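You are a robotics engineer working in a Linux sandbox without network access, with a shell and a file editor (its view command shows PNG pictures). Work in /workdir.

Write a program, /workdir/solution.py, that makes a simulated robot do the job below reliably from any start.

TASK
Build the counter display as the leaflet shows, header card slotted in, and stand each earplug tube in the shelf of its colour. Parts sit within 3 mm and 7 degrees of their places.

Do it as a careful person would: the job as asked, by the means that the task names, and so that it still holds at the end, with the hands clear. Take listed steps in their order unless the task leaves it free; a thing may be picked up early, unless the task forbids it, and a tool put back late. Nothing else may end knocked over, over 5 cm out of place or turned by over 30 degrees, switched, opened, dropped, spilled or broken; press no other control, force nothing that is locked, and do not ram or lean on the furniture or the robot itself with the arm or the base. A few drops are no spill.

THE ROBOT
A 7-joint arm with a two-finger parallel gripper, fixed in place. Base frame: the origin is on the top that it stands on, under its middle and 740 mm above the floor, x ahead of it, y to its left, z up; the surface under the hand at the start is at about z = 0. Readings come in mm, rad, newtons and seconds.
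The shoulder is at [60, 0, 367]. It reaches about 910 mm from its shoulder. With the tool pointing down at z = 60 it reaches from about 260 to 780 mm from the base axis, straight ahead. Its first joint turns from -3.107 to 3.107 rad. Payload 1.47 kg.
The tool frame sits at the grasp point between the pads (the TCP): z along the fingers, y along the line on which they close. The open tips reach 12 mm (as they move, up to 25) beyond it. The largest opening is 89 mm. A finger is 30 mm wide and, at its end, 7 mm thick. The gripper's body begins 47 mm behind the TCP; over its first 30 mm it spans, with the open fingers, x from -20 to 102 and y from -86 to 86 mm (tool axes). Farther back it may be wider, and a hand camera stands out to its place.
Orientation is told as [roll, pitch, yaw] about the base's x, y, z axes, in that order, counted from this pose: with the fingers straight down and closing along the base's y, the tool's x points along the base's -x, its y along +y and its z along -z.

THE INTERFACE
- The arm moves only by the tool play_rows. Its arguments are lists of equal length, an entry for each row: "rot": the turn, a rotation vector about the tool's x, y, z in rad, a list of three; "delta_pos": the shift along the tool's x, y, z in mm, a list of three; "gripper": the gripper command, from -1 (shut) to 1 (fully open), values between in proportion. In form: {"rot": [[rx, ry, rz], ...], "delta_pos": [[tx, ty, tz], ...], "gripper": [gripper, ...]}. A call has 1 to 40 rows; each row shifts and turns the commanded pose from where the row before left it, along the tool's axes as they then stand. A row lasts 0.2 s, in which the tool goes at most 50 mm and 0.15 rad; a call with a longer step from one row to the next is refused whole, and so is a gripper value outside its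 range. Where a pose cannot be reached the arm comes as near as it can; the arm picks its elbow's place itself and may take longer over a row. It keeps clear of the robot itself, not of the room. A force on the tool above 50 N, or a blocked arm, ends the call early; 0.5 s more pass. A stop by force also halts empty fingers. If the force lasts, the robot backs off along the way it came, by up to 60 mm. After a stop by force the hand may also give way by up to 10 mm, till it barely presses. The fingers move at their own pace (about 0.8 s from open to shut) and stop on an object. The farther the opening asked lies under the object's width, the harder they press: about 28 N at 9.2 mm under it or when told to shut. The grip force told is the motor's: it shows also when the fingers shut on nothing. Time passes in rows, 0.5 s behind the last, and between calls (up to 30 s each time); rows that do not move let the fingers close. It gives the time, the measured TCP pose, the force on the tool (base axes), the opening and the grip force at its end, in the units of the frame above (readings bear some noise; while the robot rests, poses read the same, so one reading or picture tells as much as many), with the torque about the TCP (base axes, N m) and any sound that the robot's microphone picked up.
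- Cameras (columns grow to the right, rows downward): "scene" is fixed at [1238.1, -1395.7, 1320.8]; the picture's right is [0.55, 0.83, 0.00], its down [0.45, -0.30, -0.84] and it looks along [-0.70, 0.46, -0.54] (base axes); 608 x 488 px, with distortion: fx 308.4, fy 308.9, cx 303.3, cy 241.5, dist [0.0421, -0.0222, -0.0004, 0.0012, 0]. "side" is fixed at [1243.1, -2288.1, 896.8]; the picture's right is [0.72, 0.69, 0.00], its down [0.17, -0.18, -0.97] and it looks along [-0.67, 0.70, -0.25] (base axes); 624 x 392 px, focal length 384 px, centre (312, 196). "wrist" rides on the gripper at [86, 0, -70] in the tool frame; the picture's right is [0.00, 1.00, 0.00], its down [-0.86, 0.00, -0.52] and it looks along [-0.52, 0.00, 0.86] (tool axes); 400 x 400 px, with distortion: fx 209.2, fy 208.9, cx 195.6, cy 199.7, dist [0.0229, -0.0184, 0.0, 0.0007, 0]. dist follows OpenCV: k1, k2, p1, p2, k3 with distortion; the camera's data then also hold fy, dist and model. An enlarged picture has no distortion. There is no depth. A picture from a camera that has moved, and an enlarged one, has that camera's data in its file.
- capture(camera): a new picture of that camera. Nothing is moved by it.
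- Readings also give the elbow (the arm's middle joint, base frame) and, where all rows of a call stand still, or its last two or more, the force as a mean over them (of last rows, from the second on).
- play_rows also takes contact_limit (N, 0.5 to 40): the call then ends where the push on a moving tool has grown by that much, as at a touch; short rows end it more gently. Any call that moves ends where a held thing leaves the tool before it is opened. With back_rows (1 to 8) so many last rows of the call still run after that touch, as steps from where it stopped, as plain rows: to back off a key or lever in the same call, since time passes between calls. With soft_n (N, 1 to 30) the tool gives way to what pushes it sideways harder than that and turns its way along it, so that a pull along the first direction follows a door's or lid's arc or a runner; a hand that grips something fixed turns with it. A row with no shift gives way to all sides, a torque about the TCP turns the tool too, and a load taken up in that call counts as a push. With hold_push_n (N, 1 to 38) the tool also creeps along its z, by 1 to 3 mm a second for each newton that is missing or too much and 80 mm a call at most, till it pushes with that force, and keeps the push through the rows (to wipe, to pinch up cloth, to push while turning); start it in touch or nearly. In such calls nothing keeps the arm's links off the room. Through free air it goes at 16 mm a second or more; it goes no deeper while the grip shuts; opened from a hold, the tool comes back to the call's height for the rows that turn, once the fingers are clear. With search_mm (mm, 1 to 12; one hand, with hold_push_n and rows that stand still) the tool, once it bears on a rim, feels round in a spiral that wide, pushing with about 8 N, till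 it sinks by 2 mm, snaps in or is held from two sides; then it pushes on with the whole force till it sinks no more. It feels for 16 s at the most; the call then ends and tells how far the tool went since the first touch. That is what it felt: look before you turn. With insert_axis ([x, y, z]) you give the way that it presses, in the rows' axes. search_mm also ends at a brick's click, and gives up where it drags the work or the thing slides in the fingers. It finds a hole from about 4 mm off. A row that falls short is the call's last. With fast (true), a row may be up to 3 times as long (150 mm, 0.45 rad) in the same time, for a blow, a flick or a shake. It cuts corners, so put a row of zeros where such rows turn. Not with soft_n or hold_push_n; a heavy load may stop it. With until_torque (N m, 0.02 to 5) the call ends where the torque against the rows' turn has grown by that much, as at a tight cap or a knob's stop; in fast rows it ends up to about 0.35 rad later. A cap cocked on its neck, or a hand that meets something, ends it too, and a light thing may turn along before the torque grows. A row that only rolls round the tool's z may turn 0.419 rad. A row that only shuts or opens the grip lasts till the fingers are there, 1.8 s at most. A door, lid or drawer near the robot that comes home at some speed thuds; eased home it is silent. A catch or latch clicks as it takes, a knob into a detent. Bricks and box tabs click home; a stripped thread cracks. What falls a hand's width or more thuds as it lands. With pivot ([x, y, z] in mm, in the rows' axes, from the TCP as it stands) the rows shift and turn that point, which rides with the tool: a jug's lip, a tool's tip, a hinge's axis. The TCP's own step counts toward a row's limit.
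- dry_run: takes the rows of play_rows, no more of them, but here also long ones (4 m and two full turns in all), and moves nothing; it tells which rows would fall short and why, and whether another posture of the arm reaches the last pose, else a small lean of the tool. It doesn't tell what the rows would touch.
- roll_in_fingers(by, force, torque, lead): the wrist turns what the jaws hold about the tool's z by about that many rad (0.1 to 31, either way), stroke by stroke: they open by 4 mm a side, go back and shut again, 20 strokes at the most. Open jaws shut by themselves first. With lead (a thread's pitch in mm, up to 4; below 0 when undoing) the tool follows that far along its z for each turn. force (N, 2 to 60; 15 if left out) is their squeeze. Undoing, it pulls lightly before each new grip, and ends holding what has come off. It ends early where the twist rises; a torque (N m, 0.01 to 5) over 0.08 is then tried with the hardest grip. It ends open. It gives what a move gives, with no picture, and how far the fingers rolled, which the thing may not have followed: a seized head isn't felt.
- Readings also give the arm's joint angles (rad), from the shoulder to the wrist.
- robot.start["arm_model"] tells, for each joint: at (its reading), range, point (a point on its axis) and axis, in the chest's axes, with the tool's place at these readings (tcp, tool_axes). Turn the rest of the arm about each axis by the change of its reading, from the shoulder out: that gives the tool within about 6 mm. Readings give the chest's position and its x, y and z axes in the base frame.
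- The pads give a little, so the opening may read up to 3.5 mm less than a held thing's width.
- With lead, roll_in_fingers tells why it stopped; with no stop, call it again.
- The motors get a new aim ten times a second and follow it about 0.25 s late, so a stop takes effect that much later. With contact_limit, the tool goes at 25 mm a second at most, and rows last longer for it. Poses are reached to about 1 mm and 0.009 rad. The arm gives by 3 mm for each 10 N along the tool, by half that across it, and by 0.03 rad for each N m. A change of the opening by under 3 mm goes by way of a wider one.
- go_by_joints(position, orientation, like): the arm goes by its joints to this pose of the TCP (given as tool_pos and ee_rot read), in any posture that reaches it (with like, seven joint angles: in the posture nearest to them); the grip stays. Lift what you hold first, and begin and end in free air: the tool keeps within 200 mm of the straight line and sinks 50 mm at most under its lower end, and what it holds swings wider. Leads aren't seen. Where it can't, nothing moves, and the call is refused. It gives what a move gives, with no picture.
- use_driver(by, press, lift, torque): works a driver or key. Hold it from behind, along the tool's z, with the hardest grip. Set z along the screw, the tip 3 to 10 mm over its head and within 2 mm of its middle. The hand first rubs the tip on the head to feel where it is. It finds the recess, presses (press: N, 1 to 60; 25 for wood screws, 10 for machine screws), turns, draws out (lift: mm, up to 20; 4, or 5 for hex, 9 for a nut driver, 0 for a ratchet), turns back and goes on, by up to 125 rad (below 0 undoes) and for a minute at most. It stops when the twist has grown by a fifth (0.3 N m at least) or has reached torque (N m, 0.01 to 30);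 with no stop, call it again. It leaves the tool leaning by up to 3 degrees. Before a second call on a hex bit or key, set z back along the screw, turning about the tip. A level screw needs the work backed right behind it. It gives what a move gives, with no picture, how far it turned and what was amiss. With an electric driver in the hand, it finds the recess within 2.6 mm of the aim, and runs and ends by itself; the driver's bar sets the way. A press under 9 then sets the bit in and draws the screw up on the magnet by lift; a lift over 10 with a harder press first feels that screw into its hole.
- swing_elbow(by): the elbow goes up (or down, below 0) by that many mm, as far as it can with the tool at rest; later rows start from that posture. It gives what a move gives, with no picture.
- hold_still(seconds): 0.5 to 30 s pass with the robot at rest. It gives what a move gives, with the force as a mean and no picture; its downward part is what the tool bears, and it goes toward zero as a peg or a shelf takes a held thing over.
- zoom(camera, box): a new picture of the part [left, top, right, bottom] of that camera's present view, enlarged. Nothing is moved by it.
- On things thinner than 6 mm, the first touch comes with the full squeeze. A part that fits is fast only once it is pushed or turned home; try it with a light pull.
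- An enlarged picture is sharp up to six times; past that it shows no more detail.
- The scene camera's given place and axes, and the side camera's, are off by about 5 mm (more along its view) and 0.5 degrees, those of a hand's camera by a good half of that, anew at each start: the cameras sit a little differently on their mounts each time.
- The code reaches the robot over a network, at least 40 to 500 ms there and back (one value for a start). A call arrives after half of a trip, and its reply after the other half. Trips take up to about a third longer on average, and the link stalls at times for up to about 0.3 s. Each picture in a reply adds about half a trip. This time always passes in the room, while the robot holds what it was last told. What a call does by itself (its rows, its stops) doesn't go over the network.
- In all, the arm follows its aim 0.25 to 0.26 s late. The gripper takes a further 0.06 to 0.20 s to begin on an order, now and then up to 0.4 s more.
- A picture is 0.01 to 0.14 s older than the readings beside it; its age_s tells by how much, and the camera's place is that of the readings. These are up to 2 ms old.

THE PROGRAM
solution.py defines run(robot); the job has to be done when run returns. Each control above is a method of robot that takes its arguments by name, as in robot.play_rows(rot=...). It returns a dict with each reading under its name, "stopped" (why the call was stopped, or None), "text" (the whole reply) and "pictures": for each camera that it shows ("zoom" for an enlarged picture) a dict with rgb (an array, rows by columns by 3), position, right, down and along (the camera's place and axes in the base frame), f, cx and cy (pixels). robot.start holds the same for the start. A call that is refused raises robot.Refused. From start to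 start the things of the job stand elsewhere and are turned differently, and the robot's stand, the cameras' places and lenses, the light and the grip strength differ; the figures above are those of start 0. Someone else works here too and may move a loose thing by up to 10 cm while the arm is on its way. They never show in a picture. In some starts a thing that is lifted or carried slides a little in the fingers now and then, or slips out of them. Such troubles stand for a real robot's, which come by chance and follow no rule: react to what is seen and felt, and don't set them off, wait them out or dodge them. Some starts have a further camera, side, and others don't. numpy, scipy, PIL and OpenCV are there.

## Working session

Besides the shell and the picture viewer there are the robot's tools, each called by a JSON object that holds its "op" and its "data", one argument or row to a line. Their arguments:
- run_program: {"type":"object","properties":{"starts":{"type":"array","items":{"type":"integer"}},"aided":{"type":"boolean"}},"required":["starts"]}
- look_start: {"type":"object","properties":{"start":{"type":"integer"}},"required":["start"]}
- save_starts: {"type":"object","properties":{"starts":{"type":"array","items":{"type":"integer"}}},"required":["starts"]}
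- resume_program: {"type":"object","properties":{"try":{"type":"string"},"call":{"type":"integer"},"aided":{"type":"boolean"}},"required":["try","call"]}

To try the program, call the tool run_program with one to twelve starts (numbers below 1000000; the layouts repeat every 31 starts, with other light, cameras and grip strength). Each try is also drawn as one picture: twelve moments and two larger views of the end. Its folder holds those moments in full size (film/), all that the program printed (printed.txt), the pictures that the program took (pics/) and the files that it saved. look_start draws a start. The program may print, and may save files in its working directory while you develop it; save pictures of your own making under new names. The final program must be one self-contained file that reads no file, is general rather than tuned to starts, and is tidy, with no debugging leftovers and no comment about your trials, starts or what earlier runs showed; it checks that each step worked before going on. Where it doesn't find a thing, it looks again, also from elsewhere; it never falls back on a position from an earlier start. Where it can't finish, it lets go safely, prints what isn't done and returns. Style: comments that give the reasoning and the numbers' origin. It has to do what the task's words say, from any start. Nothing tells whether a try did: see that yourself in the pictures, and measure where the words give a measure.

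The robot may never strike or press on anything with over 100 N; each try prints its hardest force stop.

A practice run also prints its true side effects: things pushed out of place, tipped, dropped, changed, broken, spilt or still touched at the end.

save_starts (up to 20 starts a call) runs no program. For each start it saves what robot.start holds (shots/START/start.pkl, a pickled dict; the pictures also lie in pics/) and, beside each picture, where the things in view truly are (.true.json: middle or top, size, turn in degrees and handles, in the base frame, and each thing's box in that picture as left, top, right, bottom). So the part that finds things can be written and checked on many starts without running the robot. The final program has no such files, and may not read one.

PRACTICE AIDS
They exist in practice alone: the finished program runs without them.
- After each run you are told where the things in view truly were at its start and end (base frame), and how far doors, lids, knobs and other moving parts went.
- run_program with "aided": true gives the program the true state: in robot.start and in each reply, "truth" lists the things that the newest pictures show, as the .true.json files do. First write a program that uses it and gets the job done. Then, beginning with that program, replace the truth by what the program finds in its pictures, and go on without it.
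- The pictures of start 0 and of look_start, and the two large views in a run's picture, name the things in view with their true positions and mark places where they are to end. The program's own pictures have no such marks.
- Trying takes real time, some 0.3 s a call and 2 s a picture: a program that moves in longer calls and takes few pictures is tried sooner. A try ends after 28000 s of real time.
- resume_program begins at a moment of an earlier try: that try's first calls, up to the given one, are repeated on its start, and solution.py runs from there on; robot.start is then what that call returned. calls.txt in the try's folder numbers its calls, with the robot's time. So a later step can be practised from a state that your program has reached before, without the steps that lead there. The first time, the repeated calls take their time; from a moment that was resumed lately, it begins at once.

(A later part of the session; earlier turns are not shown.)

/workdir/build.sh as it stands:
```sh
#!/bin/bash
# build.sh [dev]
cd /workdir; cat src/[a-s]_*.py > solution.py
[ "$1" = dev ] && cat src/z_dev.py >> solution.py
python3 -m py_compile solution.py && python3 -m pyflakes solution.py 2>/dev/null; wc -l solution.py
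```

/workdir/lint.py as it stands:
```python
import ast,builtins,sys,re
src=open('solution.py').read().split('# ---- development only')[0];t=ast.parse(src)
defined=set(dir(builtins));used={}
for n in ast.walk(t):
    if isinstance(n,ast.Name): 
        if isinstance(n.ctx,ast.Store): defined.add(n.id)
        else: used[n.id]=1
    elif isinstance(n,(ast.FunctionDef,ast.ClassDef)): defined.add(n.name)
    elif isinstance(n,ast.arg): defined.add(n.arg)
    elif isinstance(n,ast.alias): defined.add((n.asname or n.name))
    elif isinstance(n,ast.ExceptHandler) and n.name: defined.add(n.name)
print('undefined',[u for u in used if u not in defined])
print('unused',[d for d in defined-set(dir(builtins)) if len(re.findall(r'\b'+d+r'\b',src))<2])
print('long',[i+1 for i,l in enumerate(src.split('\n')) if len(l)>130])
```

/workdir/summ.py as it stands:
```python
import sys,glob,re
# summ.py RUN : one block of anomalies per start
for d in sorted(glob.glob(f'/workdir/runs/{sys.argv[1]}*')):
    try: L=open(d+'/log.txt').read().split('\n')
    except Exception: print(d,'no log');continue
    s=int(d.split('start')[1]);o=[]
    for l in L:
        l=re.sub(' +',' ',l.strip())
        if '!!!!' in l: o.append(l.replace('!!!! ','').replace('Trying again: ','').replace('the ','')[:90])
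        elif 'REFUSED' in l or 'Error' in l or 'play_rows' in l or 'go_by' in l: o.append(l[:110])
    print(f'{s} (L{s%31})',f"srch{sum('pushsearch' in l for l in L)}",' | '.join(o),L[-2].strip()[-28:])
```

```bash
cd /workdir; cat /tmp/bash_jobs.1000/3885679196e6/rc 2>/dev/null; tail -5 /tmp/bash_jobs.1000/3885679196e6/stdout | cut -c1-400; wc -l o0.txt o1.txt; ps aux | grep feas | grep -v grep | wc -l; cat o0.txt o1.txt | cut -c1-220
```

```text
0
(['green shelf [ 6 142 38] l0.27 c12.0 o58>S [250 107 42] l0.30 6s'], True)
014_start121 survey survey S0.44/0.8/1.0 S0.45/1.0/1.0 T0.49/0.1/1.0 T0.49/0.7/1.0 T0.43/1.9/0.8 T0.50/0.7/0.9 T0.32/0.5/1.0 T0.39/0.6/0.9 T0.31/1.2/1.0 T0.45/0.2/1.0 T0.46/0.9/1.0 3
014_start96 survey survey S0.43/1.4/0.9 S0.43/1.5/1.0 T0.48/1.6/1.0 T0.32/1.4/1.0 T0.49/0.5/0.7 T0.45/0.9/0.8 T0.31/1.7/0.9 T0.43/1.0/0.9 T0.46/1.0/1.0 T0.36/1.2/1.0 T0.28/0.8/1.0 3
014_start99 survey survey S0.45/0.8/1.0 T0.44/0.7/1.0 T0.49/0.1/1.0 T0.39/0.5/0.8 T0.42/0.9/0.9 T0.51/0.8/0.9 T0.39/0.3/0.9 T0.41/0.5/1.0 T0.48/1.3/0.9 T0.53/0.9/1.0 3
27 26 NONE blue tube [217. 168.   9.]
  16 o0.txt
  15 o1.txt
  31 total
0
0 39 green tube [ -90 -169 32] l0.57 c6.3 o31>S [185 -45 46] l1.00 4s
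1 52 blue shelf [ 372 -161 36] l0.65 c12.8 o49>S [278 150 48] l0.60 9s
2 43 
3 60 red shelf [374 -71 36] l0.50 c9.2 o49>S [ 143 -185 32] l0.30 9s | blue tube [ -18 -166 30] l0.87 c3.8 o31>F [-51 12 137] l0.70 4s | green tube [308 170 31] l0.43 c11.2 o31>S [185 13 42] l0.43 7s
4 45 
5 46 green shelf [356 16 37] l0.49 c8.8 o49>S [ 139 -185 31] l0.45 8s
6 59 green shelf [ 11 149 35] l0.14 c8.2 o49>S [255 110 37] l0.00 6s
7 49 blue tube [370 -46 32] l0.57 c9.5 o41>S [196 -42 46] l1.00 8s
8 39 
9 31 
10 26 
11 56 green tube [372 -64 30] l0.87 c3.7 o31>F [-25 -23 112] l0.70 3s | green tube [ 341 -178 32] l0.57 c5.8 o31>S [275 66 46] l1.00 4s | red tube [-109 171 43] l0.36 c6.1 o31>S [274 66 52] l0.90 5s
12 40 
13 47 blue tube [369 36 30] l0.03 c9.8 o31>S [192 -1 41] l0.03 6s
14 40 green tube [372 -3 30] l0.03 c9.7 o31>S [185 -3 41] l0.03 6s
15 32 
16 45 
17 34 blue tube [288 169 32] l0.57 c6.2 o31>S [196 -42 46] l1.00 4s
18 52 green tube [ 240 -175 31] l0.77 c3.6 o31>F [ 29 -27 110] l0.80 4s | red tube [ 267 -214 32] l0.57 c6.3 o31>S [196 -42 46] l1.00 4s
19 64 red tube [ 4 115 59] l0.20 c4.1 o31>S [253 78 59] l0.20 5s
20 45 
21 51 
22 43 
23 50 
24 48 
25 46 blue tube [-295 173 28] l0.03 c9.4 o31>S [262 65 39] l0.03 7s
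26 49 green tube [367 39 30] l0.03 c9.7 o31>S [185 -3 41] l0.03 6s
27 26 NONE blue tube [217. 168.   9.]
28 48 green tube [ 244 -167 32] l0.57 c5.9 o31>S [196 -42 46] l1.00 4s
29 44 
30 34 
```

```bash
cd /workdir && ./build.sh dev && python3 lint.py | tail -12 && sed -i 's/L\[-2\].strip()\[-28:\])/L[-2:][0].strip()[-28:])/; s/o.append(l\[:110\])/o.append(l[:150])/' summ.py && rm -rf runs/014_start*/pics runs/014_start*/film
```

```text
1939 solution.py
undefined []
unused ['__add__']
long [1043, 1101, 1243, 1508, 1635, 1698]
```

{"op": "run_program", "data": {
  "starts": [120,99,96,98,104,107,112,117,121,94],
  "aided": true
}}

```text
start 120: the program ran to its end; ended at 1007 s after 716 calls; force stops 0; side effects: none; picture: runs/015_start120/film.png
truly, at the start (base frame, mm): stepped side middle [270.0, 130.0, 76.0], turned 0.0 degrees; stepped side middle [350.0, 130.0, 76.0], turned 0.0 degrees; display shelf middle [745.0, 160.0, 19.0], turned 0.0 degrees; earplug tube middle [861.0, -32.0, 27.0], turned -10.0 degrees; earplug tube middle [233.0, 71.0, 38.0], turned -25.0 degrees; earplug tube middle [484.0, 236.0, 38.0], turned 17.0 degrees; display shelf middle [745.0, 230.0, 19.0], turned 0.0 degrees; earplug tube middle [284.0, 20.0, 38.0], turned 0.0 degrees; earplug tube middle [740.0, 298.0, 9.0], turned 178.0 degrees; earplug tube middle [448.0, 23.0, 38.0], turned 157.0 degrees; display shelf middle [745.0, 90.0, 19.0], turned 0.0 degrees; earplug tube middle [635.0, 295.0, 24.0], turned 84.0 degrees; earplug tube middle [457.0, -69.0, 27.0], turned -7.0 degrees; earplug tube middle [595.0, 261.0, 38.0], turned 28.0 degrees; header card middle [310.0, 242.0, 51.0], turned 0.0 degrees; display plinth middle [520.0, 130.0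, 19.0], turned 0.0 degrees
truly, at the end (base frame, mm): stepped side middle [445.0, 129.0, 81.0], turned 0.0 degrees; stepped side middle [595.0, 129.0, 81.0], turned 0.0 degrees; display shelf middle [521.0, 82.0, 47.0], turned 0.0 degrees; earplug tube middle [481.0, 81.0, 70.0], turned 110.0 degrees; earplug tube middle [521.0, 81.0, 70.0], turned -135.0 degrees; earplug tube middle [561.0, 82.0, 70.0], turned -154.0 degrees; display shelf middle [521.0, 120.0, 72.0], turned 0.0 degrees; earplug tube middle [561.0, 120.0, 95.0], turned 135.0 degrees; earplug tube middle [740.0, 298.0, 9.0], turned 178.0 degrees; earplug tube middle [481.0, 119.0, 95.0], turned 48.0 degrees; display shelf middle [520.0, 158.0, 97.0], turned 0.0 degrees; earplug tube middle [520.0, 158.0, 120.0], turned 82.0 degrees; earplug tube middle [480.0, 157.0, 120.0], turned -48.0 degrees; earplug tube middle [560.0, 158.0, 120.0], turned 153.0 degrees; header card middle [520.0, 185.0, 134.0], turned 0.0 degrees; display plinth middle [520.0, 129.0, 19.0], turned 0.0 degrees
Stopped: there is no way to grasp the green tube.
Not in place: green tube

start 99: the program ran to its end; ended at 1175 s after 717 calls; force stops 0; side effects: none; picture: runs/015_start99/film.png
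truly, at the start (base frame, mm): stepped side middle [280.0, -70.0, 76.0], turned -90.0 degrees; stepped side middle [280.0, -150.0, 76.0], turned -90.0 degrees; display shelf middle [310.0, -545.0, 19.0], turned -90.0 degrees; earplug tube middle [99.0, -668.0, 27.0], turned 104.0 degrees; earplug tube middle [195.0, -199.0, 38.0], turned 138.0 degrees; display shelf middle [428.0, -331.0, 15.0], turned -90.0 degrees; earplug tube middle [236.0, -186.0, 38.0], turned -28.0 degrees; earplug tube middle [183.0, -710.0, 27.0], turned 91.0 degrees; earplug tube middle [331.0, -183.0, 38.0], turned 11.0 degrees; display shelf middle [242.0, -632.0, 19.0], turned 86.0 degrees; earplug tube middle [302.0, -674.0, 27.0], turned -110.0 degrees; earplug tube middle [262.0, -104.0, 38.0], turned 144.0 degrees; earplug tube middle [115.0, -608.0, 27.0], turned 84.0 degrees; header card middle [392.0, -110.0, 51.0], turned -90.0 degrees; display plinth middle [280.0, -320.0, 19.0], turned -90.0 degrees; display board middle [280.0, -320.0, 12.0], turned -90.0 degrees
truly, at the end (base frame, mm): stepped side middle [276.0, -245.0, 81.0], turned -90.0 degrees; stepped side middle [276.0, -395.0, 81.0], turned -90.0 degrees; display shelf middle [230.0, -321.0, 47.0], turned -90.0 degrees; earplug tube middle [229.0, -321.0, 70.0], turned -20.0 degrees; earplug tube middle [229.0, -281.0, 70.0], turned -171.0 degrees; earplug tube middle [230.0, -361.0, 70.0], turned 65.0 degrees; display shelf middle [268.0, -321.0, 72.0], turned -90.0 degrees; earplug tube middle [267.0, -321.0, 95.0], turned -46.0 degrees; earplug tube middle [267.0, -362.0, 95.0], turned -49.0 degrees; earplug tube middle [267.0, -281.0, 95.0], turned 146.0 degrees; display shelf middle [306.0, -320.0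, 97.0], turned 90.0 degrees; earplug tube middle [305.0, -360.0, 120.0], turned -61.0 degrees; earplug tube middle [305.0, -321.0, 120.0], turned -46.0 degrees; earplug tube middle [306.0, -281.0, 120.0], turned 47.0 degrees; header card middle [333.0, -320.0, 134.0], turned -90.0 degrees; display plinth middle [276.0, -320.0, 19.0], turned -90.0 degrees
The display is built and filled.

start 96: the program ran to its end; ended at 1270 s after 725 calls; force stops 0; side effects: none; picture: runs/015_start96/film.png
truly, at the start (base frame, mm): stepped side middle [220.0, 180.0, 76.0], turned 0.0 degrees; stepped side middle [300.0, 180.0, 76.0], turned 0.0 degrees; display shelf middle [854.0, 116.0, 13.0], turned -110.0 degrees; earplug tube middle [435.0, 12.0, 9.0], turned 7.0 degrees; earplug tube middle [269.0, 255.0, 38.0], turned 153.0 degrees; display shelf middle [698.0, 243.0, 19.0], turned -23.0 degrees; earplug tube middle [258.0, 136.0, 38.0], turned 144.0 degrees; earplug tube middle [380.0, 305.0, 38.0], turned -172.0 degrees; display shelf middle [695.0, 140.0, 19.0], turned 0.0 degrees; earplug tube middle [778.0, 43.0, 38.0], turned -115.0 degrees; earplug tube middle [276.0, 70.0, 38.0], turned 25.0 degrees; earplug tube middle [432.0, 286.0, 38.0], turned 83.0 degrees; header card middle [260.0, 292.0, 51.0], turned 0.0 degrees; display plinth middle [470.0, 180.0, 19.0], turned 0.0 degrees; display board middle [470.0, 180.0, 12.0], turned 0.0 degrees
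truly, at the end (base frame, mm): stepped side middle [395.0, 179.0, 81.0], turned 0.0 degrees; stepped side middle [545.0, 179.0, 81.0], turned 0.0 degrees; display shelf middle [469.0, 132.0, 47.0], turned 180.0 degrees; earplug tube middle [468.0, 132.0, 70.0], turned -148.0 degrees; earplug tube middle [429.0, 132.0, 70.0], turned 98.0 degrees; earplug tube middle [509.0, 131.0, 70.0], turned -38.0 degrees; display shelf middle [470.0, 170.0, 72.0], turned 0.0 degrees; earplug tube middle [430.0, 170.0, 95.0], turned 167.0 degrees; earplug tube middle [470.0, 170.0, 95.0], turned 33.0 degrees; earplug tube middle [509.0, 169.0, 95.0], turned -147.0 degrees; display shelf middle [470.0, 208.0, 97.0], turned 0.0 degrees; earplug tube middle [431.0, 208.0, 120.0], turned -92.0 degrees; earplug tube middle [471.0, 207.0, 120.0], turned -22.0 degrees; earplug tube middle [510.0, 207.0, 120.0], turned -95.0 degrees; header card middle [470.0, 235.0, 134.0], turned 0.0 degrees; display plinth middle [470.0, 179.0, 19.0], turned 0.0 degrees
The display is built and filled.

start 98: the program ran to its end; ended at 935 s after 610 calls; force stops 0; side effects: none; picture: runs/015_start98/film.png
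truly, at the start (base frame, mm): stepped side middle [247.0, 148.0, 76.0], turned -45.0 degrees; stepped side middle [304.0, 92.0, 76.0], turned -45.0 degrees; display shelf middle [605.0, -166.0, 19.0], turned -45.0 degrees; earplug tube middle [619.0, -40.0, 38.0], turned 8.0 degrees; earplug tube middle [288.0, 39.0, 38.0], turned -145.0 degrees; display shelf middle [691.0, -258.0, 14.0], turned -135.0 degrees; earplug tube middle [275.0, -105.0, 27.0], turned -168.0 degrees; earplug tube middle [514.0, -342.0, 27.0], turned 105.0 degrees; earplug tube middle [325.0, 59.0, 38.0], turned -162.0 degrees; display shelf middle [555.0, -216.0, 19.0], turned -45.0 degrees; earplug tube middle [624.0, -388.0, 27.0], turned 50.0 degrees; earplug tube middle [373.0, 120.0, 38.0], turned -66.0 degrees; earplug tube middle [668.0, -134.0, 38.0], turned 18.0 degrees; header card middle [355.0, 199.0, 51.0], turned -45.0 degrees; display plinth middle [424.0, -28.0, 19.0], turned -45.0 degrees; display board middle [424.0, -28.0, 12.0], turned -45.0 degrees
truly, at the end (base frame, mm): stepped side middle [371.0, 24.0, 81.0], turned -45.0 degrees; stepped side middle [477.0, -82.0, 81.0], turned -45.0 degrees; display shelf middle [391.0, -62.0, 47.0], turned 135.0 degrees; earplug tube middle [418.0, -90.0, 70.0], turned -34.0 degrees; earplug tube middle [390.0, -62.0, 70.0], turned -6.0 degrees; earplug tube middle [362.0, -34.0, 70.0], turned 149.0 degrees; display shelf middle [418.0, -35.0, 72.0], turned 135.0 degrees; earplug tube middle [417.0, -35.0, 95.0], turned -20.0 degrees; earplug tube middle [389.0, -7.0, 95.0], turned 86.0 degrees; earplug tube middle [445.0, -64.0, 95.0], turned -116.0 degrees; display shelf middle [445.0, -8.0, 97.0], turned -45.0 degrees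; earplug tube middle [416.0, 19.0, 120.0], turned -23.0 degrees; earplug tube middle [472.0, -37.0, 120.0], turned 41.0 degrees; earplug tube middle [444.0, -9.0, 120.0], turned -124.0 degrees; header card middle [464.0, 11.0, 134.0], turned -45.0 degrees; display plinth middle [424.0, -29.0, 19.0], turned -45.0 degrees
The display is built and filled.

start 104: the program ran to its end; ended at 350 s after 243 calls; force stops 0; side effects: display shelf blue is still touched; picture: runs/015_start104/film.png
truly, at the start (base frame, mm): stepped side middle [280.0, 50.0, 76.0], turned -90.0 degrees; display shelf middle [304.0, -365.0, 19.0], turned 96.0 degrees; earplug tube middle [301.0, -485.0, 27.0], turned -38.0 degrees; display shelf middle [380.0, -345.0, 19.0], turned -90.0 degrees; earplug tube middle [89.0, -476.0, 27.0], turned -93.0 degrees; earplug tube middle [233.0, -490.0, 9.0], turned 6.0 degrees; display shelf middle [240.0, -345.0, 19.0], turned -90.0 degrees; earplug tube middle [102.0, -454.0, 9.0], turned 90.0 degrees; earplug tube middle [446.0, -17.0, 18.0], turned -153.0 degrees; earplug tube middle [142.0, -394.0, 38.0], turned -92.0 degrees; header card middle [392.0, 90.0, 51.0], turned -90.0 degrees; yellow pyjama top middle [230.0, -766.0, 28.0], its own corners (two of the hem, then the upper outer ends) [[167.0, -748.0, 2.0], [196.0, -836.0, 2.0], [226.0, -863.0, 1.0], [187.0, -683.0, 1.0]], the middle of its top edge [334.0, -791.0, 14.0], 21% lying open; folded pyjama top middle [488.0, -715.0, 42.0], turned 72.0 degrees; display plinth middle [280.0, -120.0, 19.0], turned -90.0 degrees; folded pyjama top middle [481.0, -715.0, 21.0], turned 70.0 degrees
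truly, at the end (base frame, mm): stepped side middle [281.0, -45.0, 81.0], turned -90.0 degrees; stepped side middle [281.0, -195.0, 81.0], turned -90.0 degrees; display shelf middle [235.0, -120.0, 47.0], turned 90.0 degrees; earplug tube middle [301.0, -485.0, 27.0], turned -38.0 degrees; display shelf middle [273.0, -121.0, 72.0], turned 90.0 degrees; earplug tube middle [89.0, -476.0, 27.0], turned -93.0 degrees; earplug tube middle [233.0, -490.0, 9.0], turned 6.0 degrees; display shelf middle [318.0, -124.0, 158.0], turned -90.0 degrees; earplug tube middle [102.0, -454.0, 9.0], turned 90.0 degrees; earplug tube middle [446.0, -17.0, 18.0], turned -152.0 degrees; earplug tube middle [142.0, -394.0, 38.0], turned -92.0 degrees; header card middle [392.0, 90.0, 51.0], turned -90.0 degrees; display plinth middle [280.0, -120.0, 19.0], turned -90.0 degrees; display board middle [280.0, -120.0, 12.0], turned -90.0 degrees; display leaflet middle [555.0, -87.0, 133.0], turned -92.0 degrees
Stopped: there is no free way.
While clearing the hand: there is no free way.
Not in place: blue shelf, header card, blue tube, blue tube, blue tube, green tube, green tube, green tube, red tube, red tube, red tube

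start 107: the program ran to its end; ended at 773 s after 544 calls; force stops 0; side effects: tube red is still touched; picture: runs/015_start107/film.png
truly, at the start (base frame, mm): stepped side middle [247.0, 148.0, 76.0], turned -45.0 degrees; stepped side middle [304.0, 92.0, 76.0], turned -45.0 degrees; display shelf middle [605.0, -166.0, 19.0], turned -45.0 degrees; earplug tube middle [576.0, -211.0, 38.0], turned -146.0 degrees; earplug tube middle [386.0, 103.0, 38.0], turned -50.0 degrees; earplug tube middle [463.0, 167.0, 22.0], turned 141.0 degrees; display shelf middle [671.0, -138.0, 19.0], turned -49.0 degrees; earplug tube middle [616.0, -374.0, 27.0], turned 98.0 degrees; earplug tube middle [232.0, -122.0, 27.0], turned 98.0 degrees; display shelf middle [517.0, -374.0, 8.0], turned 133.0 degrees; earplug tube middle [677.0, -300.0, 9.0], turned -145.0 degrees; earplug tube middle [570.0, -358.0, 38.0], turned 178.0 degrees; header card middle [355.0, 199.0, 51.0], turned -45.0 degrees; display plinth middle [424.0, -28.0, 19.0], turned -45.0 degrees; display board middle [424.0, -28.0, 12.0], turned -45.0 degrees
truly, at the end (base frame, mm): stepped side middle [371.0, 24.0, 81.0], turned -45.0 degrees; stepped side middle [478.0, -81.0, 81.0], turned -45.0 degrees; display shelf middle [393.0, -61.0, 47.0], turned 136.0 degrees; earplug tube middle [422.0, -90.0, 70.0], turned -170.0 degrees; earplug tube middle [386.0, 103.0, 73.0], turned -50.0 degrees; earplug tube middle [463.0, 167.0, 22.0], turned 141.0 degrees; display shelf middle [419.0, -35.0, 72.0], turned -44.0 degrees; earplug tube middle [419.0, -35.0, 95.0], turned 162.0 degrees; earplug tube middle [390.0, -7.0, 95.0], turned 103.0 degrees; earplug tube middle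 [448.0, -64.0, 95.0], turned 158.0 degrees; display shelf middle [446.0, -7.0, 97.0], turned 136.0 degrees; earplug tube middle [417.0, 21.0, 120.0], turned 124.0 degrees; header card middle [465.0, 12.0, 134.0], turned -44.0 degrees; display plinth middle [424.0, -28.0, 19.0], turned -45.0 degrees; display board middle [424.0, -28.0, 12.0], turned -45.0 degrees; display leaflet middle [615.0, 162.0, 133.0], turned -45.0 degrees
Stopped: there is no free way.
While clearing the hand: there is no free way.
Not in place: red tube, red tube

start 112: the program ran to its end; ended at 390 s after 216 calls; force stops 0; side effects: none; picture: runs/015_start112/film.png
truly, at the start (base frame, mm): stepped side middle [280.0, 130.0, 76.0], turned -90.0 degrees; stepped side middle [280.0, 50.0, 76.0], turned -90.0 degrees; display shelf middle [310.0, -345.0, 19.0], turned -90.0 degrees; earplug tube middle [207.0, -501.0, 27.0], turned -140.0 degrees; earplug tube middle [254.0, 84.0, 38.0], turned 142.0 degrees; earplug tube middle [273.0, 193.0, 38.0], turned 0.0 degrees; display shelf middle [361.0, -405.0, 19.0], turned -93.0 degrees; earplug tube middle [334.0, 94.0, 38.0], turned -65.0 degrees; earplug tube middle [419.0, -410.0, 38.0], turned 44.0 degrees; earplug tube middle [442.0, -357.0, 27.0], turned 78.0 degrees; display shelf middle [110.0, -473.0, 8.0], turned 99.0 degrees; earplug tube middle [170.0, -377.0, 38.0], turned -90.0 degrees; earplug tube middle [220.0, 185.0, 38.0], turned -8.0 degrees; earplug tube middle [392.0, -123.0, 38.0], turned 167.0 degrees; header card middle [392.0, 90.0, 51.0], turned -90.0 degrees; display leaflet middle [551.0, -79.0, 133.0], turned -88.0 degrees
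truly, at the end (base frame, mm): stepped side middle [281.0, -45.0, 81.0], turned -90.0 degrees; stepped side middle [281.0, -195.0, 81.0], turned -90.0 degrees; display shelf middle [235.0, -120.0, 47.0], turned 90.0 degrees; earplug tube middle [207.0, -501.0, 27.0], turned -140.0 degrees; earplug tube middle [254.0, 84.0, 38.0], turned 142.0 degrees; earplug tube middle [273.0, 193.0, 38.0], turned 0.0 degrees; display shelf middle [273.0, -121.0, 72.0], turned 90.0 degrees; earplug tube middle [334.0, 94.0, 38.0], turned -65.0 degrees; earplug tube middle [419.0, -410.0, 38.0], turned 44.0 degrees; earplug tube middle [442.0, -357.0, 27.0], turned 78.0 degrees; display shelf middle [324.0, -410.0, 19.0], turned -90.0 degrees; earplug tube middle [170.0, -377.0, 38.0], turned -90.0 degrees; earplug tube middle [220.0, 185.0, 38.0], turned -8.0 degrees; earplug tube middle [392.0, -123.0, 38.0], turned 167.0 degrees; header card middle [392.0, 90.0, 51.0], turned -90.0 degrees; display plinth middle [281.0, -120.0, 19.0], turned -90.0 degrees
Stopped: there is no free way.
Not in place: blue shelf, header card, blue tube, blue tube, blue tube, green tube, green tube, green tube, red tube, red tube, red tube

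start 117: the program ran to its end; ended at 1114 s after 693 calls; force stops 0; side effects: none; picture: runs/015_start117/film.png
truly, at the start (base frame, mm): stepped side middle [220.0, 230.0, 76.0], turned 0.0 degrees; stepped side middle [300.0, 230.0, 76.0], turned 0.0 degrees; display shelf middle [695.0, 260.0, 19.0], turned 0.0 degrees; earplug tube middle [851.0, 200.0, 27.0], turned -29.0 degrees; earplug tube middle [179.0, 177.0, 38.0], turned -136.0 degrees; earplug tube middle [392.0, 349.0, 38.0], turned -102.0 degrees; display shelf middle [695.0, 330.0, 19.0], turned 0.0 degrees; earplug tube middle [159.0, 269.0, 38.0], turned 173.0 degrees; earplug tube middle [347.0, 200.0, 38.0], turned -73.0 degrees; display shelf middle [695.0, 190.0, 19.0], turned 0.0 degrees; earplug tube middle [820.0, 271.0, 27.0], turned 176.0 degrees; earplug tube middle [257.0, 190.0, 38.0], turned -43.0 degrees; header card middle [260.0, 342.0, 51.0], turned 0.0 degrees; display leaflet middle [495.0, 509.0, 133.0], turned 1.0 degrees; towel middle [14.0, 485.0, 20.0], its own corners [[35.0, 388.0, 26.0], [-39.0, 371.0, 3.0], [-36.0, 418.0, 14.0], [128.0, 512.0, 12.0]], 27% lying open; display plinth middle [470.0, 230.0, 19.0], turned 0.0 degrees
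truly, at the end (base frame, mm): stepped side middle [395.0, 229.0, 81.0], turned 0.0 degrees; stepped side middle [545.0, 229.0, 81.0], turned 0.0 degrees; display shelf middle [470.0, 182.0, 47.0], turned 0.0 degrees; earplug tube middle [430.0, 182.0, 70.0], turned 52.0 degrees; earplug tube middle [469.0, 182.0, 70.0], turned -32.0 degrees; earplug tube middle [510.0, 181.0, 70.0], turned 119.0 degrees; display shelf middle [471.0, 220.0, 72.0], turned 0.0 degrees; earplug tube middle [471.0, 221.0, 95.0], turned -106.0 degrees; earplug tube middle [431.0, 220.0, 95.0], turned -67.0 degrees; earplug tube middle [511.0, 219.0, 95.0], turned 11.0 degrees; display shelf middle [471.0, 258.0, 97.0], turned 0.0 degrees; earplug tube middle [511.0, 258.0, 120.0], turned -111.0 degrees; earplug tube middle [471.0, 257.0, 120.0], turned -66.0 degrees; earplug tube middle [431.0, 258.0, 120.0], turned 163.0 degrees; header card middle [470.0, 285.0, 134.0], turned 0.0 degrees; display plinth middle [470.0, 229.0, 19.0], turned 0.0 degrees
The display is built and filled.

start 121: the program ran to its end; ended at 1423 s after 853 calls; force stops 0; side effects: none; picture: runs/015_start121/film.png
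truly, at the start (base frame, mm): stepped side middle [247.0, 148.0, 76.0], turned -45.0 degrees; stepped side middle [304.0, 92.0, 76.0], turned -45.0 degrees; display shelf middle [605.0, -166.0, 19.0], turned -45.0 degrees; earplug tube middle [551.0, 83.0, 22.0], turned -117.0 degrees; display shelf middle [728.0, -176.0, 19.0], turned 138.0 degrees; earplug tube middle [274.0, 105.0, 38.0], turned -140.0 degrees; earplug tube middle [611.0, -402.0, 27.0], turned -87.0 degrees; earplug tube middle [473.0, -315.0, 9.0], turned 139.0 degrees; display shelf middle [555.0, -216.0, 19.0], turned -45.0 degrees; earplug tube middle [575.0, -357.0, 38.0], turned 124.0 degrees; earplug tube middle [390.0, 111.0, 38.0], turned -72.0 degrees; earplug tube middle [272.0, -127.0, 27.0], turned 81.0 degrees; header card middle [355.0, 199.0, 51.0], turned -45.0 degrees; display plinth middle [424.0, -28.0, 19.0], turned -45.0 degrees; display board middle [424.0, -28.0, 12.0], turned -45.0 degrees; display leaflet middle [655.0, 126.0, 133.0], turned -45.0 degrees
truly, at the end (base frame, mm): stepped side middle [624.0, -570.0, 61.0], turned 99.0 degrees; stepped side middle [763.0, -311.0, 13.0], turned 140.0 degrees; display shelf middle [659.0, -500.0, 22.0], turned -81.0 degrees; earplug tube middle [551.0, 83.0, 22.0], turned -117.0 degrees; earplug tube middle [265.0, 147.0, 38.0], turned 82.0 degrees; display shelf middle [622.0, -500.0, 32.0], turned -82.0 degrees; earplug tube middle [250.0, 22.0, 20.0], turned -155.0 degrees; earplug tube middle [763.0, -397.0, 9.0], turned -14.0 degrees; earplug tube middle [407.0, -276.0, 9.0], turned -26.0 degrees; display shelf middle [585.0, -501.0, 45.0], turned 96.0 degrees; earplug tube middle [795.0, -310.0, 9.0], turned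 -155.0 degrees; earplug tube middle [437.0, 57.0, 24.0], turned -153.0 degrees; earplug tube middle [272.0, -127.0, 27.0], turned 81.0 degrees; header card middle [551.0, -493.0, 73.0], turned 101.0 degrees; display plinth middle [440.0, -60.0, 22.0], turned -32.0 degrees; display board middle [454.0, -57.0, 12.0], turned -40.0 degrees
Stopped: there is no way to grasp the header card.
Not in place: header card, blue tube, blue tube, blue tube, green tube, green tube, green tube, red tube, red tube, red tube

start 94: the program ran to its end; ended at 1059 s after 595 calls; force stops 0; side effects: none; picture: runs/015_start94/film.png
truly, at the start (base frame, mm): stepped side middle [220.0, 130.0, 76.0], turned 0.0 degrees; stepped side middle [300.0, 130.0, 76.0], turned 0.0 degrees; display shelf middle [695.0, 160.0, 19.0], turned 0.0 degrees; earplug tube middle [746.0, -67.0, 27.0], turned 117.0 degrees; earplug tube middle [262.0, 192.0, 38.0], turned -116.0 degrees; display shelf middle [745.0, 227.0, 19.0], turned -12.0 degrees; earplug tube middle [344.0, 111.0, 38.0], turned -80.0 degrees; earplug tube middle [570.0, 245.0, 38.0], turned -97.0 degrees; earplug tube middle [602.0, 233.0, 38.0], turned 1.0 degrees; display shelf middle [843.0, 16.0, 8.0], turned 97.0 degrees; earplug tube middle [625.0, 118.0, 38.0], turned 132.0 degrees; earplug tube middle [424.0, 18.0, 38.0], turned -83.0 degrees; header card middle [260.0, 242.0, 51.0], turned 0.0 degrees; display plinth middle [470.0, 130.0, 19.0], turned 0.0 degrees; display board middle [470.0, 130.0, 12.0], turned 0.0 degrees; display leaflet middle [447.0, 397.0, 133.0], turned 1.0 degrees
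truly, at the end (base frame, mm): stepped side middle [396.0, 129.0, 81.0], turned 0.0 degrees; stepped side middle [546.0, 129.0, 81.0], turned 0.0 degrees; display shelf middle [471.0, 82.0, 47.0], turned 0.0 degrees; earplug tube middle [510.0, 81.0, 70.0], turned 125.0 degrees; earplug tube middle [471.0, 81.0, 70.0], turned 74.0 degrees; earplug tube middle [430.0, 83.0, 70.0], turned 87.0 degrees; display shelf middle [471.0, 120.0, 72.0], turned 0.0 degrees; earplug tube middle [471.0, 119.0, 95.0], turned -30.0 degrees; earplug tube middle [432.0, 120.0, 95.0], turned -35.0 degrees; earplug tube middle [511.0, 119.0, 95.0], turned -78.0 degrees; display shelf middle [471.0, 158.0, 97.0], turned -180.0 degrees; earplug tube middle [472.0, 158.0, 120.0], turned 99.0 degrees; earplug tube middle [432.0, 158.0, 120.0], turned 79.0 degrees; earplug tube middle [511.0, 158.0, 120.0], turned 142.0 degrees; header card middle [470.0, 185.0, 134.0], turned 0.0 degrees; display plinth middle [470.0, 129.0, 19.0], turned 0.0 degrees
The display is built and filled.
```

```bash
cd /workdir && python3 summ.py 015 | sed 's/REFUSED go_by_joints it found no way ther/REF/g' | cut -c1-900
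```

```text
104 (L11) srch0 33 REF [-1.84, -0.6, -0.08, 2.72, 0.44, 1.22, -2.09] [-1.35, -0.87, 0.0, 2.8, 0.2, 1.5, -2.57] [ 66. -264. 288.] | 335 there is no free way. | 350 there is no free way. | 350 there is no free way. | 350 there is no free way. | 350 there is no free way. | 350 Stopped: there is no free way. | 350 While clearing hand: there is no free way. | 350 Not in place: blue shelf, header card, blue tube, blue tube, blue tube, green tube, gr 350 cpu 47 calls 242 pics 41
107 (L14) srch0 31 REF [-0.94, -0.47, -0.1, 2.57, 0.48, 1.2, -2.03] [-1.15, -0.85, 0.0, 2.86, 0.46, 1.34, -2.08] [ 293. -202. 31 | 448 REF [-0.96, -0.45, -0.08, 2.57, 0.48, 1.19, -2.05] [-1.15, -0.83, 0.0, 2.86, 0.46, 1.33, -2.1] [ 291. -208.  | 773 there is no free way. | 773 there is no free way. | 773 there is no free way. | 773 there is no free way. | 773 there is no free way. | 773 Stopped: there is no free way. | 773 While clearing hand: there is no free way. | 773 Not in place: red tube, red tube 73 cpu 113 calls 542 pics 82
112 (L19) srch0 43 REF [-1.85, -0.61, -0.08, 2.73, 0.44, 1.23, -2.1] [-1.36, -0.9, 0.0, 2.81, 0.2, 1.52, -2.58] [ 65. -260. 288. | 359 there is no free way. | 359 there is no free way. | 359 there is no free way. | 359 there is no free way. | 359 there is no free way. | 359 Stopped: there is no free way. | 385 REF [-1.22, -0.22, -0.04, 2.54, 0.15, 0.99, -2.46] [-1.54, -0.86, 0.0, 2.81, 0.34, 1.53, -2.4] [ 185. -303.  | 385 REF [-1.22, -0.22, -0.04, 2.54, 0.15, 0.99, -2.46] [-1.39, -0.64, -0.02, 2.73, 0.3, 1.24, -2.25] [ 185. -303 | 385 REF [-1.22, -0.22, -0.04, 2.54, 0.15, 0.99, -2.46] [-1.34, -0.67, 0.0, 2.73, 0.41, 1.37, -2.27] [ 185. -303. | 389 Not in place: blue shelf, header card, blue tube, blue tube, blue tube, green tube, gr 389 cpu 44 calls 212 pics 33
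117 (L24) srch0 650 it slipped out of fingers. | 836 go_by_joints {} the held thing left the tool; the commanded pose is now the measured one op 0.0 F [1.0, 0.9, 0.5] | 837 it slipped out of fingers. | 1114 The display is built and filled. 4 cpu 139 calls 693 pics 120
120 (L27) srch0 724 there is no way to grasp green tube. | 778 there is no way to grasp green tube. | 830 there is no way to grasp green tube. | 885 there is no way to grasp green tube. | 940 there is no way to grasp green tube. | 997 Stopped: there is no way to grasp green tube. | 1006 Not in place: green tube 6 cpu 170 calls 716 pics 131
121 (L28) srch0 37 REF [-0.96, -0.44, -0.1, 2.55, 0.48, 1.2, -2.05] [-1.15, -0.81, 0.0, 2.84, 0.46, 1.32, -2.1] [ 293. -212. 310 | 431 header card does not sit in its place. | 453 REF [-0.89, -0.44, -0.14, 2.56, 0.49, 1.19, -2.05] [-1.13, -0.81, 0.0, 2.85, 0.47, 1.31, -2.08] [ 302. -207. | 544 fingers did not get hold of header card. | 560 REF [-1.02, -0.37, 0.01, 2.6, 0.61, 0.93, -1.78] [-1.17, -0.72, 0.0, 2.78, 0.34, 1.45, -2.45] [ 319. -252. 2 | 560 REF [-1.02, -0.37, 0.01, 2.6, 0.61, 0.93, -1.78] [-1.21, -0.86, 0.0, 2.87, 0.44, 1.37, -2.14] [ 319. -252. 2 | 560 REF [-1.02, -0.37, 0.01, 2.6, 0.61, 0.93, -1.78] [-1.11, -0.76, 0.0, 2.82, 0.48, 1.28, -2.08] [ 319. -252. 2 | 731 there is no way to grasp header card. | 873 there is no way to grasp header card. | 898 REF [-0.9, -0.42, -0.14, 2.55, 0.5, 1.19, -2.05] [-1.14, -0.79, 0.0, 2.84, 0.47, 1.3, -2.09] [ 303. -208. 31 | 1010 there is 
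94 (L1) srch0 1058 The display is built and filled. 58 cpu 197 calls 595 pics 98
96 (L3) srch0 957 REF [0.39, 1.24, -0.03, 0.87, 0.73, 0.67, 1.92] [0.44, 1.13, 0.0, 0.98, 0.07, 1.03, 0.53] [782. 349. 123.] [ | 957 a move by joints was refused: it found no way there; nothing moved. | 959 REF [0.39, 1.18, -0.04, 0.9, 0.73, 0.69, 1.93] [0.46, 1.17, 0.0, 0.9, 0.07, 1.07, 0.55] [782. 349. 147.] [68 | 959 a move by joints was refused: it found no way there; nothing moved. | 1269 The display is built and filled. 9 cpu 192 calls 723 pics 127
98 (L5) srch0 31 REF [-0.95, -0.45, -0.09, 2.56, 0.48, 1.19, -2.04] [-1.13, -0.82, 0.0, 2.85, 0.46, 1.32, -2.08] [ 297. -208.  | 290 REF [-0.72, -0.14, 0.01, 2.75, -0.4, 0.09, 0.47] [-0.57, 0.44, 0.0, 2.71, 0.21, -0.46, 0.01] [ 393. -258. 21 | 290 a move by joints was refused: it found no way there; nothing moved. | 290 REF [-0.72, -0.14, 0.01, 2.75, -0.4, 0.09, 0.47] [-0.54, 0.41, 0.0, 2.86, 0.2, -0.57, 0.06] [ 393. -258. 216 | 290 a move by joints was refused: it found no way there; nothing moved. | 935 The display is built and filled. 5 cpu 202 calls 607 pics 100
99 (L6) srch0 228 side does not sit in its place. | 392 fingers did not get hold of green shelf. | 414 REF [-2.17, -1.02, -0.07, 3.0, 0.54, 1.36, -1.98] [-1.59, -0.69, -0.04, 2.75, 0.39, 1.22, -1.95] [ 61. -203. | 414 REF [-2.17, -1.02, -0.07, 3.0, 0.54, 1.36, -1.98] [-1.55, -0.73, -0.04, 2.76, 0.32, 1.2, -1.68] [ 61. -203.  | 414 REF [-2.17, -1.02, -0.07, 3.0, 0.54, 1.36, -1.98] [-1.53, -0.68, -0.04, 2.72, 0.32, 1.18, -1.66] [ 61. -203. | 414 REF [-2.17, -1.02, -0.07, 3.0, 0.54, 1.36, -1.98] [-1.5, -0.69, -0.04, 2.73, 0.31, 1.16, -1.42] [ 61. -203.  | 414 REF [-2.17, -1.02, -0.07, 3.0, 0.54, 1.36, -1.98] [-1.47, -0.62, -0.04, 2.64, 0.25, 1.23, -1.37] [ 61. -203. | 417 REF [-1.63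, -0.72, -0.11, 2.73, 0.32, 1.25, -1.54] [-1.23, -0.42, -0.02, 2.46, 0.16, 1.19, -1.16] [ 96. -245 | 417 REF [-1.63, -0.72, -0.11, 2.73, 0.32, 1.25, -1.54] [-1.15, -0.37, -0.05, 2.37, 0.13, 1.28, -0.9] [ 96. -245
```

```bash
cd /workdir && cat > lg.sh <<'E'
#!/bin/bash
# lg.sh RUN START T0 T1 [width]
cut -c1-${5:-170} /workdir/runs/$1_start$2/log.txt | sed 's/  */ /g; s/tilt0 //g; s/\[ /[/g' | awk -v a=$3 -v b=$4 '$1>=a && $1<=b'
E
chmod +x lg.sh; grep -n '!!!!' runs/015_start121/log.txt | head -3 | cut -c1-100; grep -h REFUSED runs/015*/log.txt | sed 's/  */ /g; s/REFUSED go_by_joints it found no way ther//' | cut -c1-170 | head -24
```

```text
48:   431 !!!! Trying again: the header card does not sit in its place.
56:   544 !!!! Trying again: the fingers did not get hold of the header card.
81:   731 !!!! Trying again: there is no way to grasp the header card.
 33  [-1.84, -0.6, -0.08, 2.72, 0.44, 1.22, -2.09] [-1.35, -0.87, 0.0, 2.8, 0.2, 1.5, -2.57] [ 66. -264. 288.] [ 142. -146. 295.]
 31  [-0.94, -0.47, -0.1, 2.57, 0.48, 1.2, -2.03] [-1.15, -0.85, 0.0, 2.86, 0.46, 1.34, -2.08] [ 293. -202. 311.] [ 229. -133. 288.]
 448  [-0.96, -0.45, -0.08, 2.57, 0.48, 1.19, -2.05] [-1.15, -0.83, 0.0, 2.86, 0.46, 1.33, -2.1] [ 291. -208. 308.] [ 228. -137. 285.]
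 43  [-1.85, -0.61, -0.08, 2.73, 0.44, 1.23, -2.1] [-1.36, -0.9, 0.0, 2.81, 0.2, 1.52, -2.58] [ 65. -260. 288.] [ 139. -142. 295.]
 385  [-1.22, -0.22, -0.04, 2.54, 0.15, 0.99, -2.46] [-1.54, -0.86, 0.0, 2.81, 0.34, 1.53, -2.4] [ 185. -303. 235.] [ 147. -150. 297.]
 385  [-1.22, -0.22, -0.04, 2.54, 0.15, 0.99, -2.46] [-1.39, -0.64, -0.02, 2.73, 0.3, 1.24, -2.25] [ 185. -303. 235.] [ 159. -224. 283.]
 385  [-1.22, -0.22, -0.04, 2.54, 0.15, 0.99, -2.46] [-1.34, -0.67, 0.0, 2.73, 0.41, 1.37, -2.27] [ 185. -303. 235.] [ 197. -184. 297.]
 37  [-0.96, -0.44, -0.1, 2.55, 0.48, 1.2, -2.05] [-1.15, -0.81, 0.0, 2.84, 0.46, 1.32, -2.1] [ 293. -212. 310.] [ 230. -142. 288.]
 453  [-0.89, -0.44, -0.14, 2.56, 0.49, 1.19, -2.05] [-1.13, -0.81, 0.0, 2.85, 0.47, 1.31, -2.08] [ 302. -207. 310.] [ 235. -139. 286.]
 560  [-1.02, -0.37, 0.01, 2.6, 0.61, 0.93, -1.78] [-1.17, -0.72, 0.0, 2.78, 0.34, 1.45, -2.45] [ 319. -252. 286.] [ 201. -131. 286.]
 560  [-1.02, -0.37, 0.01, 2.6, 0.61, 0.93, -1.78] [-1.21, -0.86, 0.0, 2.87, 0.44, 1.37, -2.14] [ 319. -252. 286.] [ 214. -135. 286.]
 560  [-1.02, -0.37, 0.01, 2.6, 0.61, 0.93, -1.78] [-1.11, -0.76, 0.0, 2.82, 0.48, 1.28, -2.08] [ 319. -252. 286.] [ 242. -147. 286.]
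 898  [-0.9, -0.42, -0.14, 2.55, 0.5, 1.19, -2.05] [-1.14, -0.79, 0.0, 2.84, 0.47, 1.3, -2.09] [ 303. -208. 310.] [ 234. -142. 286.]
 1033  [-0.97, -0.17, -0.04, 2.38, 0.52, 1.11, -2.07] [-1.18, -0.71, 0.0, 2.76, 0.34, 1.44, -2.46] [ 333. -264. 286.] [ 200. -136. 286.]
 1033  [-0.97, -0.17, -0.04, 2.38, 0.52, 1.11, -2.07] [-1.23, -0.84, 0.0, 2.86, 0.44, 1.37, -2.16] [ 333. -264. 286.] [ 213. -141. 286.]
 1033  [-0.97, -0.17, -0.04, 2.38, 0.52, 1.11, -2.07] [-1.13, -0.73, 0.0, 2.81, 0.47, 1.27, -2.1] [ 333. -264. 286.] [ 240. -153. 286.]
 1308  [-0.9, -0.43, -0.13, 2.55, 0.5, 1.18, -2.05] [-1.14, -0.79, 0.0, 2.84, 0.47, 1.3, -2.09] [ 302. -209. 308.] [ 234. -142. 286.]
 957  [0.39, 1.24, -0.03, 0.87, 0.73, 0.67, 1.92] [0.44, 1.13, 0.0, 0.98, 0.07, 1.03, 0.53] [782. 349. 123.] [687. 309. 92.]
 959  [0.39, 1.18, -0.04, 0.9, 0.73, 0.69, 1.93] [0.46, 1.17, 0.0, 0.9, 0.07, 1.07, 0.55] [782. 349. 147.] [684. 325. 88.]
 31  [-0.95, -0.45, -0.09, 2.56, 0.48, 1.19, -2.04] [-1.13, -0.82, 0.0, 2.85, 0.46, 1.32, -2.08] [ 297. -208. 311.] [ 233. -137. 288.]
 290  [-0.72, -0.14, 0.01, 2.75, -0.4, 0.09, 0.47] [-0.57, 0.44, 0.0, 2.71, 0.21, -0.46, 0.01] [ 393. -258. 216.] [ 392. -258. 76.]
 290  [-0.72, -0.14, 0.01, 2.75, -0.4, 0.09, 0.47] [-0.54, 0.41, 0.0, 2.86, 0.2, -0.57, 0.06] [ 393. -258. 216.] [ 357. -222. 76.]
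 414  [-2.17, -1.02, -0.07, 3.0, 0.54, 1.36, -1.98] [-1.59, -0.69, -0.04, 2.75, 0.39, 1.22, -1.95] [ 61. -203. 280.] [ 129. -247. 297.]
 414  [-2.17, -1.02, -0.07, 3.0, 0.54, 1.36, -1.98] [-1.55, -0.73, -0.04, 2.76, 0.32, 1.2, -1.68] [ 61. -203. 280.] [ 125. -244. 295.]
```

```bash
cd /workdir && ./lg.sh 015 121 385 740 | grep -v REFUSED; echo; ./lg.sh 015 104 310 350 | head -12; echo; ./lg.sh 015 107 745 773 | head -7; echo;  ./lg.sh 015 112 300 359 | head -12; echo; ./lg.sh 015 99 190 330
```

```text
 388 picked 2.7
 388 PUT header card final [1.6 57.5 94.1] yaw-0 tool [2.4 57.5 175. ] tilt0v yaw-0 
 393 inhand #38 0.50/762 used [0. 0. 0.] 0.0 op 2.7 [err [210. -55.3 152.9] tilt 0/0]
 400 push z -0.2 F [-1.4, -2.0, 12.3]
 404 home 11.7 [2.7 1.7 11.4]
 416 sits header card False #40 0.13/370 7.3 [err [-4.1 -0.7 -11.9] tilt 0/0] plinth [0.9 0.6 0.1] ti
 431 plausible header card False #43 0.27/1582 307 [4.9 58.8 104.9] tilt1 yaw-0
 431 close header card #43 0.27/1582 None 
 431 !!!! Trying again: the header card does not sit in its place.
 468 plausible header card True #51 0.21/3901 508 [8.4 -95.4 86.6] tilt31v yaw-0
 491 plausible header card True #54 0.14/2064 134 [6.3 -105.9 83.4] tilt23v yaw-0
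 491 close header card #54 0.14/2064 [6.3 -105.9 83.4] tilt23v yaw-0 [err [1.2 -179.9 -99.4] tilt 157/0]
 516 close red tube #57 0.52/549 [12. 166.9 19.3] tilt54 yaw95 [err [0.1 0.5 -0.6] tilt 54/54]
 516 LOCATE 8 blue tube [-38.6 -175.8 23.5] yaw31; blue tube [339.4 -125.8 34.5] yaw-140; blue tube [-123.4 74.1 34.5] yaw-42; green tube [
 516 PICK header card [6.3 -105.9 83.4] tilt23v yaw-0 tool [99.2 -117.2 57.6] tilt49v yaw159 cost 12.8 open 16 call 319
 544 !!!! Trying again: the fingers did not get hold of the header card.
 577 plausible header card True #65 0.22/2923 407 [-233.4 2.6 19.7] tilt90 yaw-91
 577 plausible blue tube False #65 0.12/909 38 [41.8 -115.5 133.5] tilt51 yaw-45
 577 plausible blue tube False #65 0.12/1111 42 [105.9 -209.9 79.4] tilt68v yaw144
 577 plausible blue tube False #65 0.14/967 62 [61.8 -147.2 122.8] tilt18 yaw-90
 577 plausible blue tube False #65 0.11/1119 28 [16.6 -88. 107.1] tilt5 yaw-146
 577 plausible blue tube False #65 0.09/1062 15 [81.6 -175.1 108.3] tilt10 yaw-140
 577 plausible green tube False #65 0.13/991 49 [3.2 -132. 80. ] tilt82 yaw116
 577 plausible green tube False #65 0.10/1152 22 [64.6 -187.8 45.7] tilt82 yaw109
 577 plausible green tube False #65 0.16/1144 97 [33.4 -158.6 82. ] tilt36v yaw82
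 577 plausible red tube False #65 0.20/1223 151 [-22.3 -159. 59.2] tilt57 yaw113
 577 plausible red tube False #65 0.09/1210 14 [-42. -126.1 47.8] tilt20 yaw-11
 577 plausible red tube False #65 0.19/1232 134 [-0.6 -191.1 50.6] tilt60 yaw115
 622 plausible header card True #68 0.23/1645 247 [-232. 4.9 20.7] tilt89v yaw-90
 622 close header card #68 0.23/1645 [-232. 4.9 20.7] tilt89v yaw-90 [err [-287.9 140.3 -109.1] tilt 91/12]
 644 close blue tube #71 0.61/495 [392.8 -121.2 9. ] tilt90 yaw-113 [err [-0.9 0. -0. ] tilt 90/90]
 667 close blue tube #74 0.57/301 [-61.5 76.8 24.5] tilt76v yaw157 [err [0.1 0.7 -0.3] tilt 104/104]
 688 close green tube #77 0.48/448 [-179.7 -71.5 20. ] tilt90v yaw-113 [err [0.3 -0.3 -0. ] tilt 90/90]
 706 plausible green tube False #80 0.17/494 43 [239.2 -165.3 15.6] tilt80 yaw86
 706 close green tube #80 0.17/494 None 
 731 close red tube #83 0.53/548 [23.2 166.8 20.1] tilt53 yaw-109 [err [0.1 0.5 0.3] tilt 53/54]
 731 LOCATE 8 blue tube [-39.7 -174.5 23.5] yaw113; blue tube [392.8 -121.2 9. ] tilt90 yaw-113; blue tube [-61.5 76.8 24.5] tilt76v yaw157; green tube [
 731 !!!! Trying again: there is no way to grasp the header card.

 310 home -1.3 [0.4 0.7 -1.3]
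 321 sits green shelf True #37 0.50/785 1.7 [err [0.2 1.1 0.6] tilt 0/0] plinth [0.4 1.3 0.1] ti
 321 PICK blue shelf [225.2 -40. 18.5] yaw-180 tool [225.2 -40. 38.4] tilt0v yaw-180 cost 0.0 open 47 call 219
 329 again #38 0.50/546 [-0.3 0.2 0. ] [err [-0.2 -0.2 -0.5] tilt 0/0]
 335 picked 34.2
 335 PUT blue shelf final [0.4 31.3 97.6] yaw0 tool [0.4 31.3 117.4] tilt0v yaw0 
 335 !!!! Trying again: there is no free way.
 335 PUT blue shelf final [0.4 31.3 97.6] yaw-180 tool [0.4 31.3 117.4] tilt0v yaw-180 
 341 inhand #39 0.48/410 used [0. 0. 0.] 0.0 op 34.2 [err [0.2 -0.4 -0.3] tilt 0/0]
 345 push z -1.1 F [-1.0, 0.0, 10.7]
 348 home 34.3 [4.5 8.4 33.1]
 350 PUT blue shelf final [0.4 31.3 97.6] yaw-180 tool [0.4 31.3 117.4] tilt0v yaw-180 MISS1

 747 sits red tube True #80 0.66/160 1.4 [err [-1.2 -0.8 0.1] tilt 0/0] plinth [0.1 -1. 0.1]
 747 PICK red tube [-120.1 66.4 34.5] yaw-21 tool [-126.8 63.4 65.5] tilt34v yaw-156 cost 1.8 open 31 call 527
 763 again #81 0.57/177 [0.3 -0.7 0. ] [err [0.5 0.3 0. ] tilt 0/0]
 773 picked 18.1
 773 PUT red tube final [-39.3 -46.7 66.6] yaw-90 tool [-39.2 -54.4 98.4] tilt34v yaw-90 
 773 !!!! Trying again: there is no free way.
 773 PUT red tube final [0.7 -46.5 66.6] yaw-90 tool [0.8 -54.2 98.4] tilt34v yaw-90 

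 308 picked 33.9
 308 PUT green shelf final [0.7 -6.9 72.6] yaw-0 tool [8.3 -6.9 96.7] tilt17v yaw-0 
 316 inhand #27 0.52/399 used [0. 0. 0.] 0.0 op 33.9 [err [0.3 0.1 -0.3] tilt 0/0]
 324 home -1.6 [0.4 0.3 -1.6]
 338 sits green shelf True #29 0.53/778 0.0 [err [-0.4 -0.5 0.7] tilt 0/0] plinth [0.3 0.5 0.1] ti
 338 PICK blue shelf [353.5 -170.3 7.4] yaw-171 tool [375.2 -166.8 27.4] tilt0v yaw9 cost 0.3 open 47 call 187
 350 again #30 0.48/535 [0.9 0.4 0. ] [err [0.1 0.7 -0.5] tilt 0/0]
 359 picked 33.8
 359 PUT blue shelf final [0.4 30.5 97.6] yaw-0 tool [22.5 30.4 117.1] tilt0v yaw-0 
 359 !!!! Trying again: there is no free way.
 359 PUT blue shelf final [0.4 30.5 97.6] yaw180 tool [-21.7 30.5 117.1] tilt0v yaw180 
 359 !!!! Trying again: there is no free way.

 192 inhand #21 0.43/175 used [-0.9 0.5 0.2] 1.5 op 4.9 [err [-0.7 -0.7 -0.3] tilt 2/0]
 198 push z -3.3 F [-0.5, 3.4, 14.5]
 201 home 5.9 [1.1 2.8 2.5]
 213 sits side False #23 0.28/731 5.7 [err [0.3 -4. -3.9] tilt 0/4] plinth [0.4 -1.3 0.1]
 228 plausible side True #26 0.42/1594 535 [-74.4 -1.6 19. ] tilt4 yaw-0
 228 close side #26 0.42/1594 [-74.4 -1.6 19. ] tilt4 yaw-0 [err [0.3 -0.1 -1.1] tilt 4/4]
 228 !!!! Trying again: the side does not sit in its place.
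 265 LOCATE 8 red shelf [225.5 30.6 18.5] yaw-0; green shelf [11.4 147.3 14.7] tilt31 yaw180; blue shelf [312.5 -37.9 18.5] yaw176; blue tube [288.1 -
 265 PICK side [-74.4 -1.6 19. ] tilt4 yaw-0 tool [-74.5 20.7 98.3] tilt4v yaw-90 cost 0.0 open 18 call 161
 295 picked 4.6
 295 PUT side final [-74.6 -1.3 16.1] yaw0 tool [-74.6 15.5 96.6] tilt0v yaw-90 
 298 inhand #35 0.44/170 used [0. 0. 0.] 0.0 op 4.6 [err [-0.2 0.2 -0.7] tilt 0/0]
 305 home -1.2 [0.3 -0.5 -1.2]
 315 sits side True #37 0.39/728 1.0 [err [-0. 0.1 0.1] tilt 0/0] plinth [0.1 -1.1 0.1]
 315 PICK red shelf [225.5 30.6 18.5] yaw-0 tool [225.5 30.6 38.4] tilt0v yaw-0 cost 0.0 open 47 call 188
 329 again #38 0.48/542 [-1. 0.2 0. ] [err [0.1 -0.2 -0.5] tilt 0/0]
```

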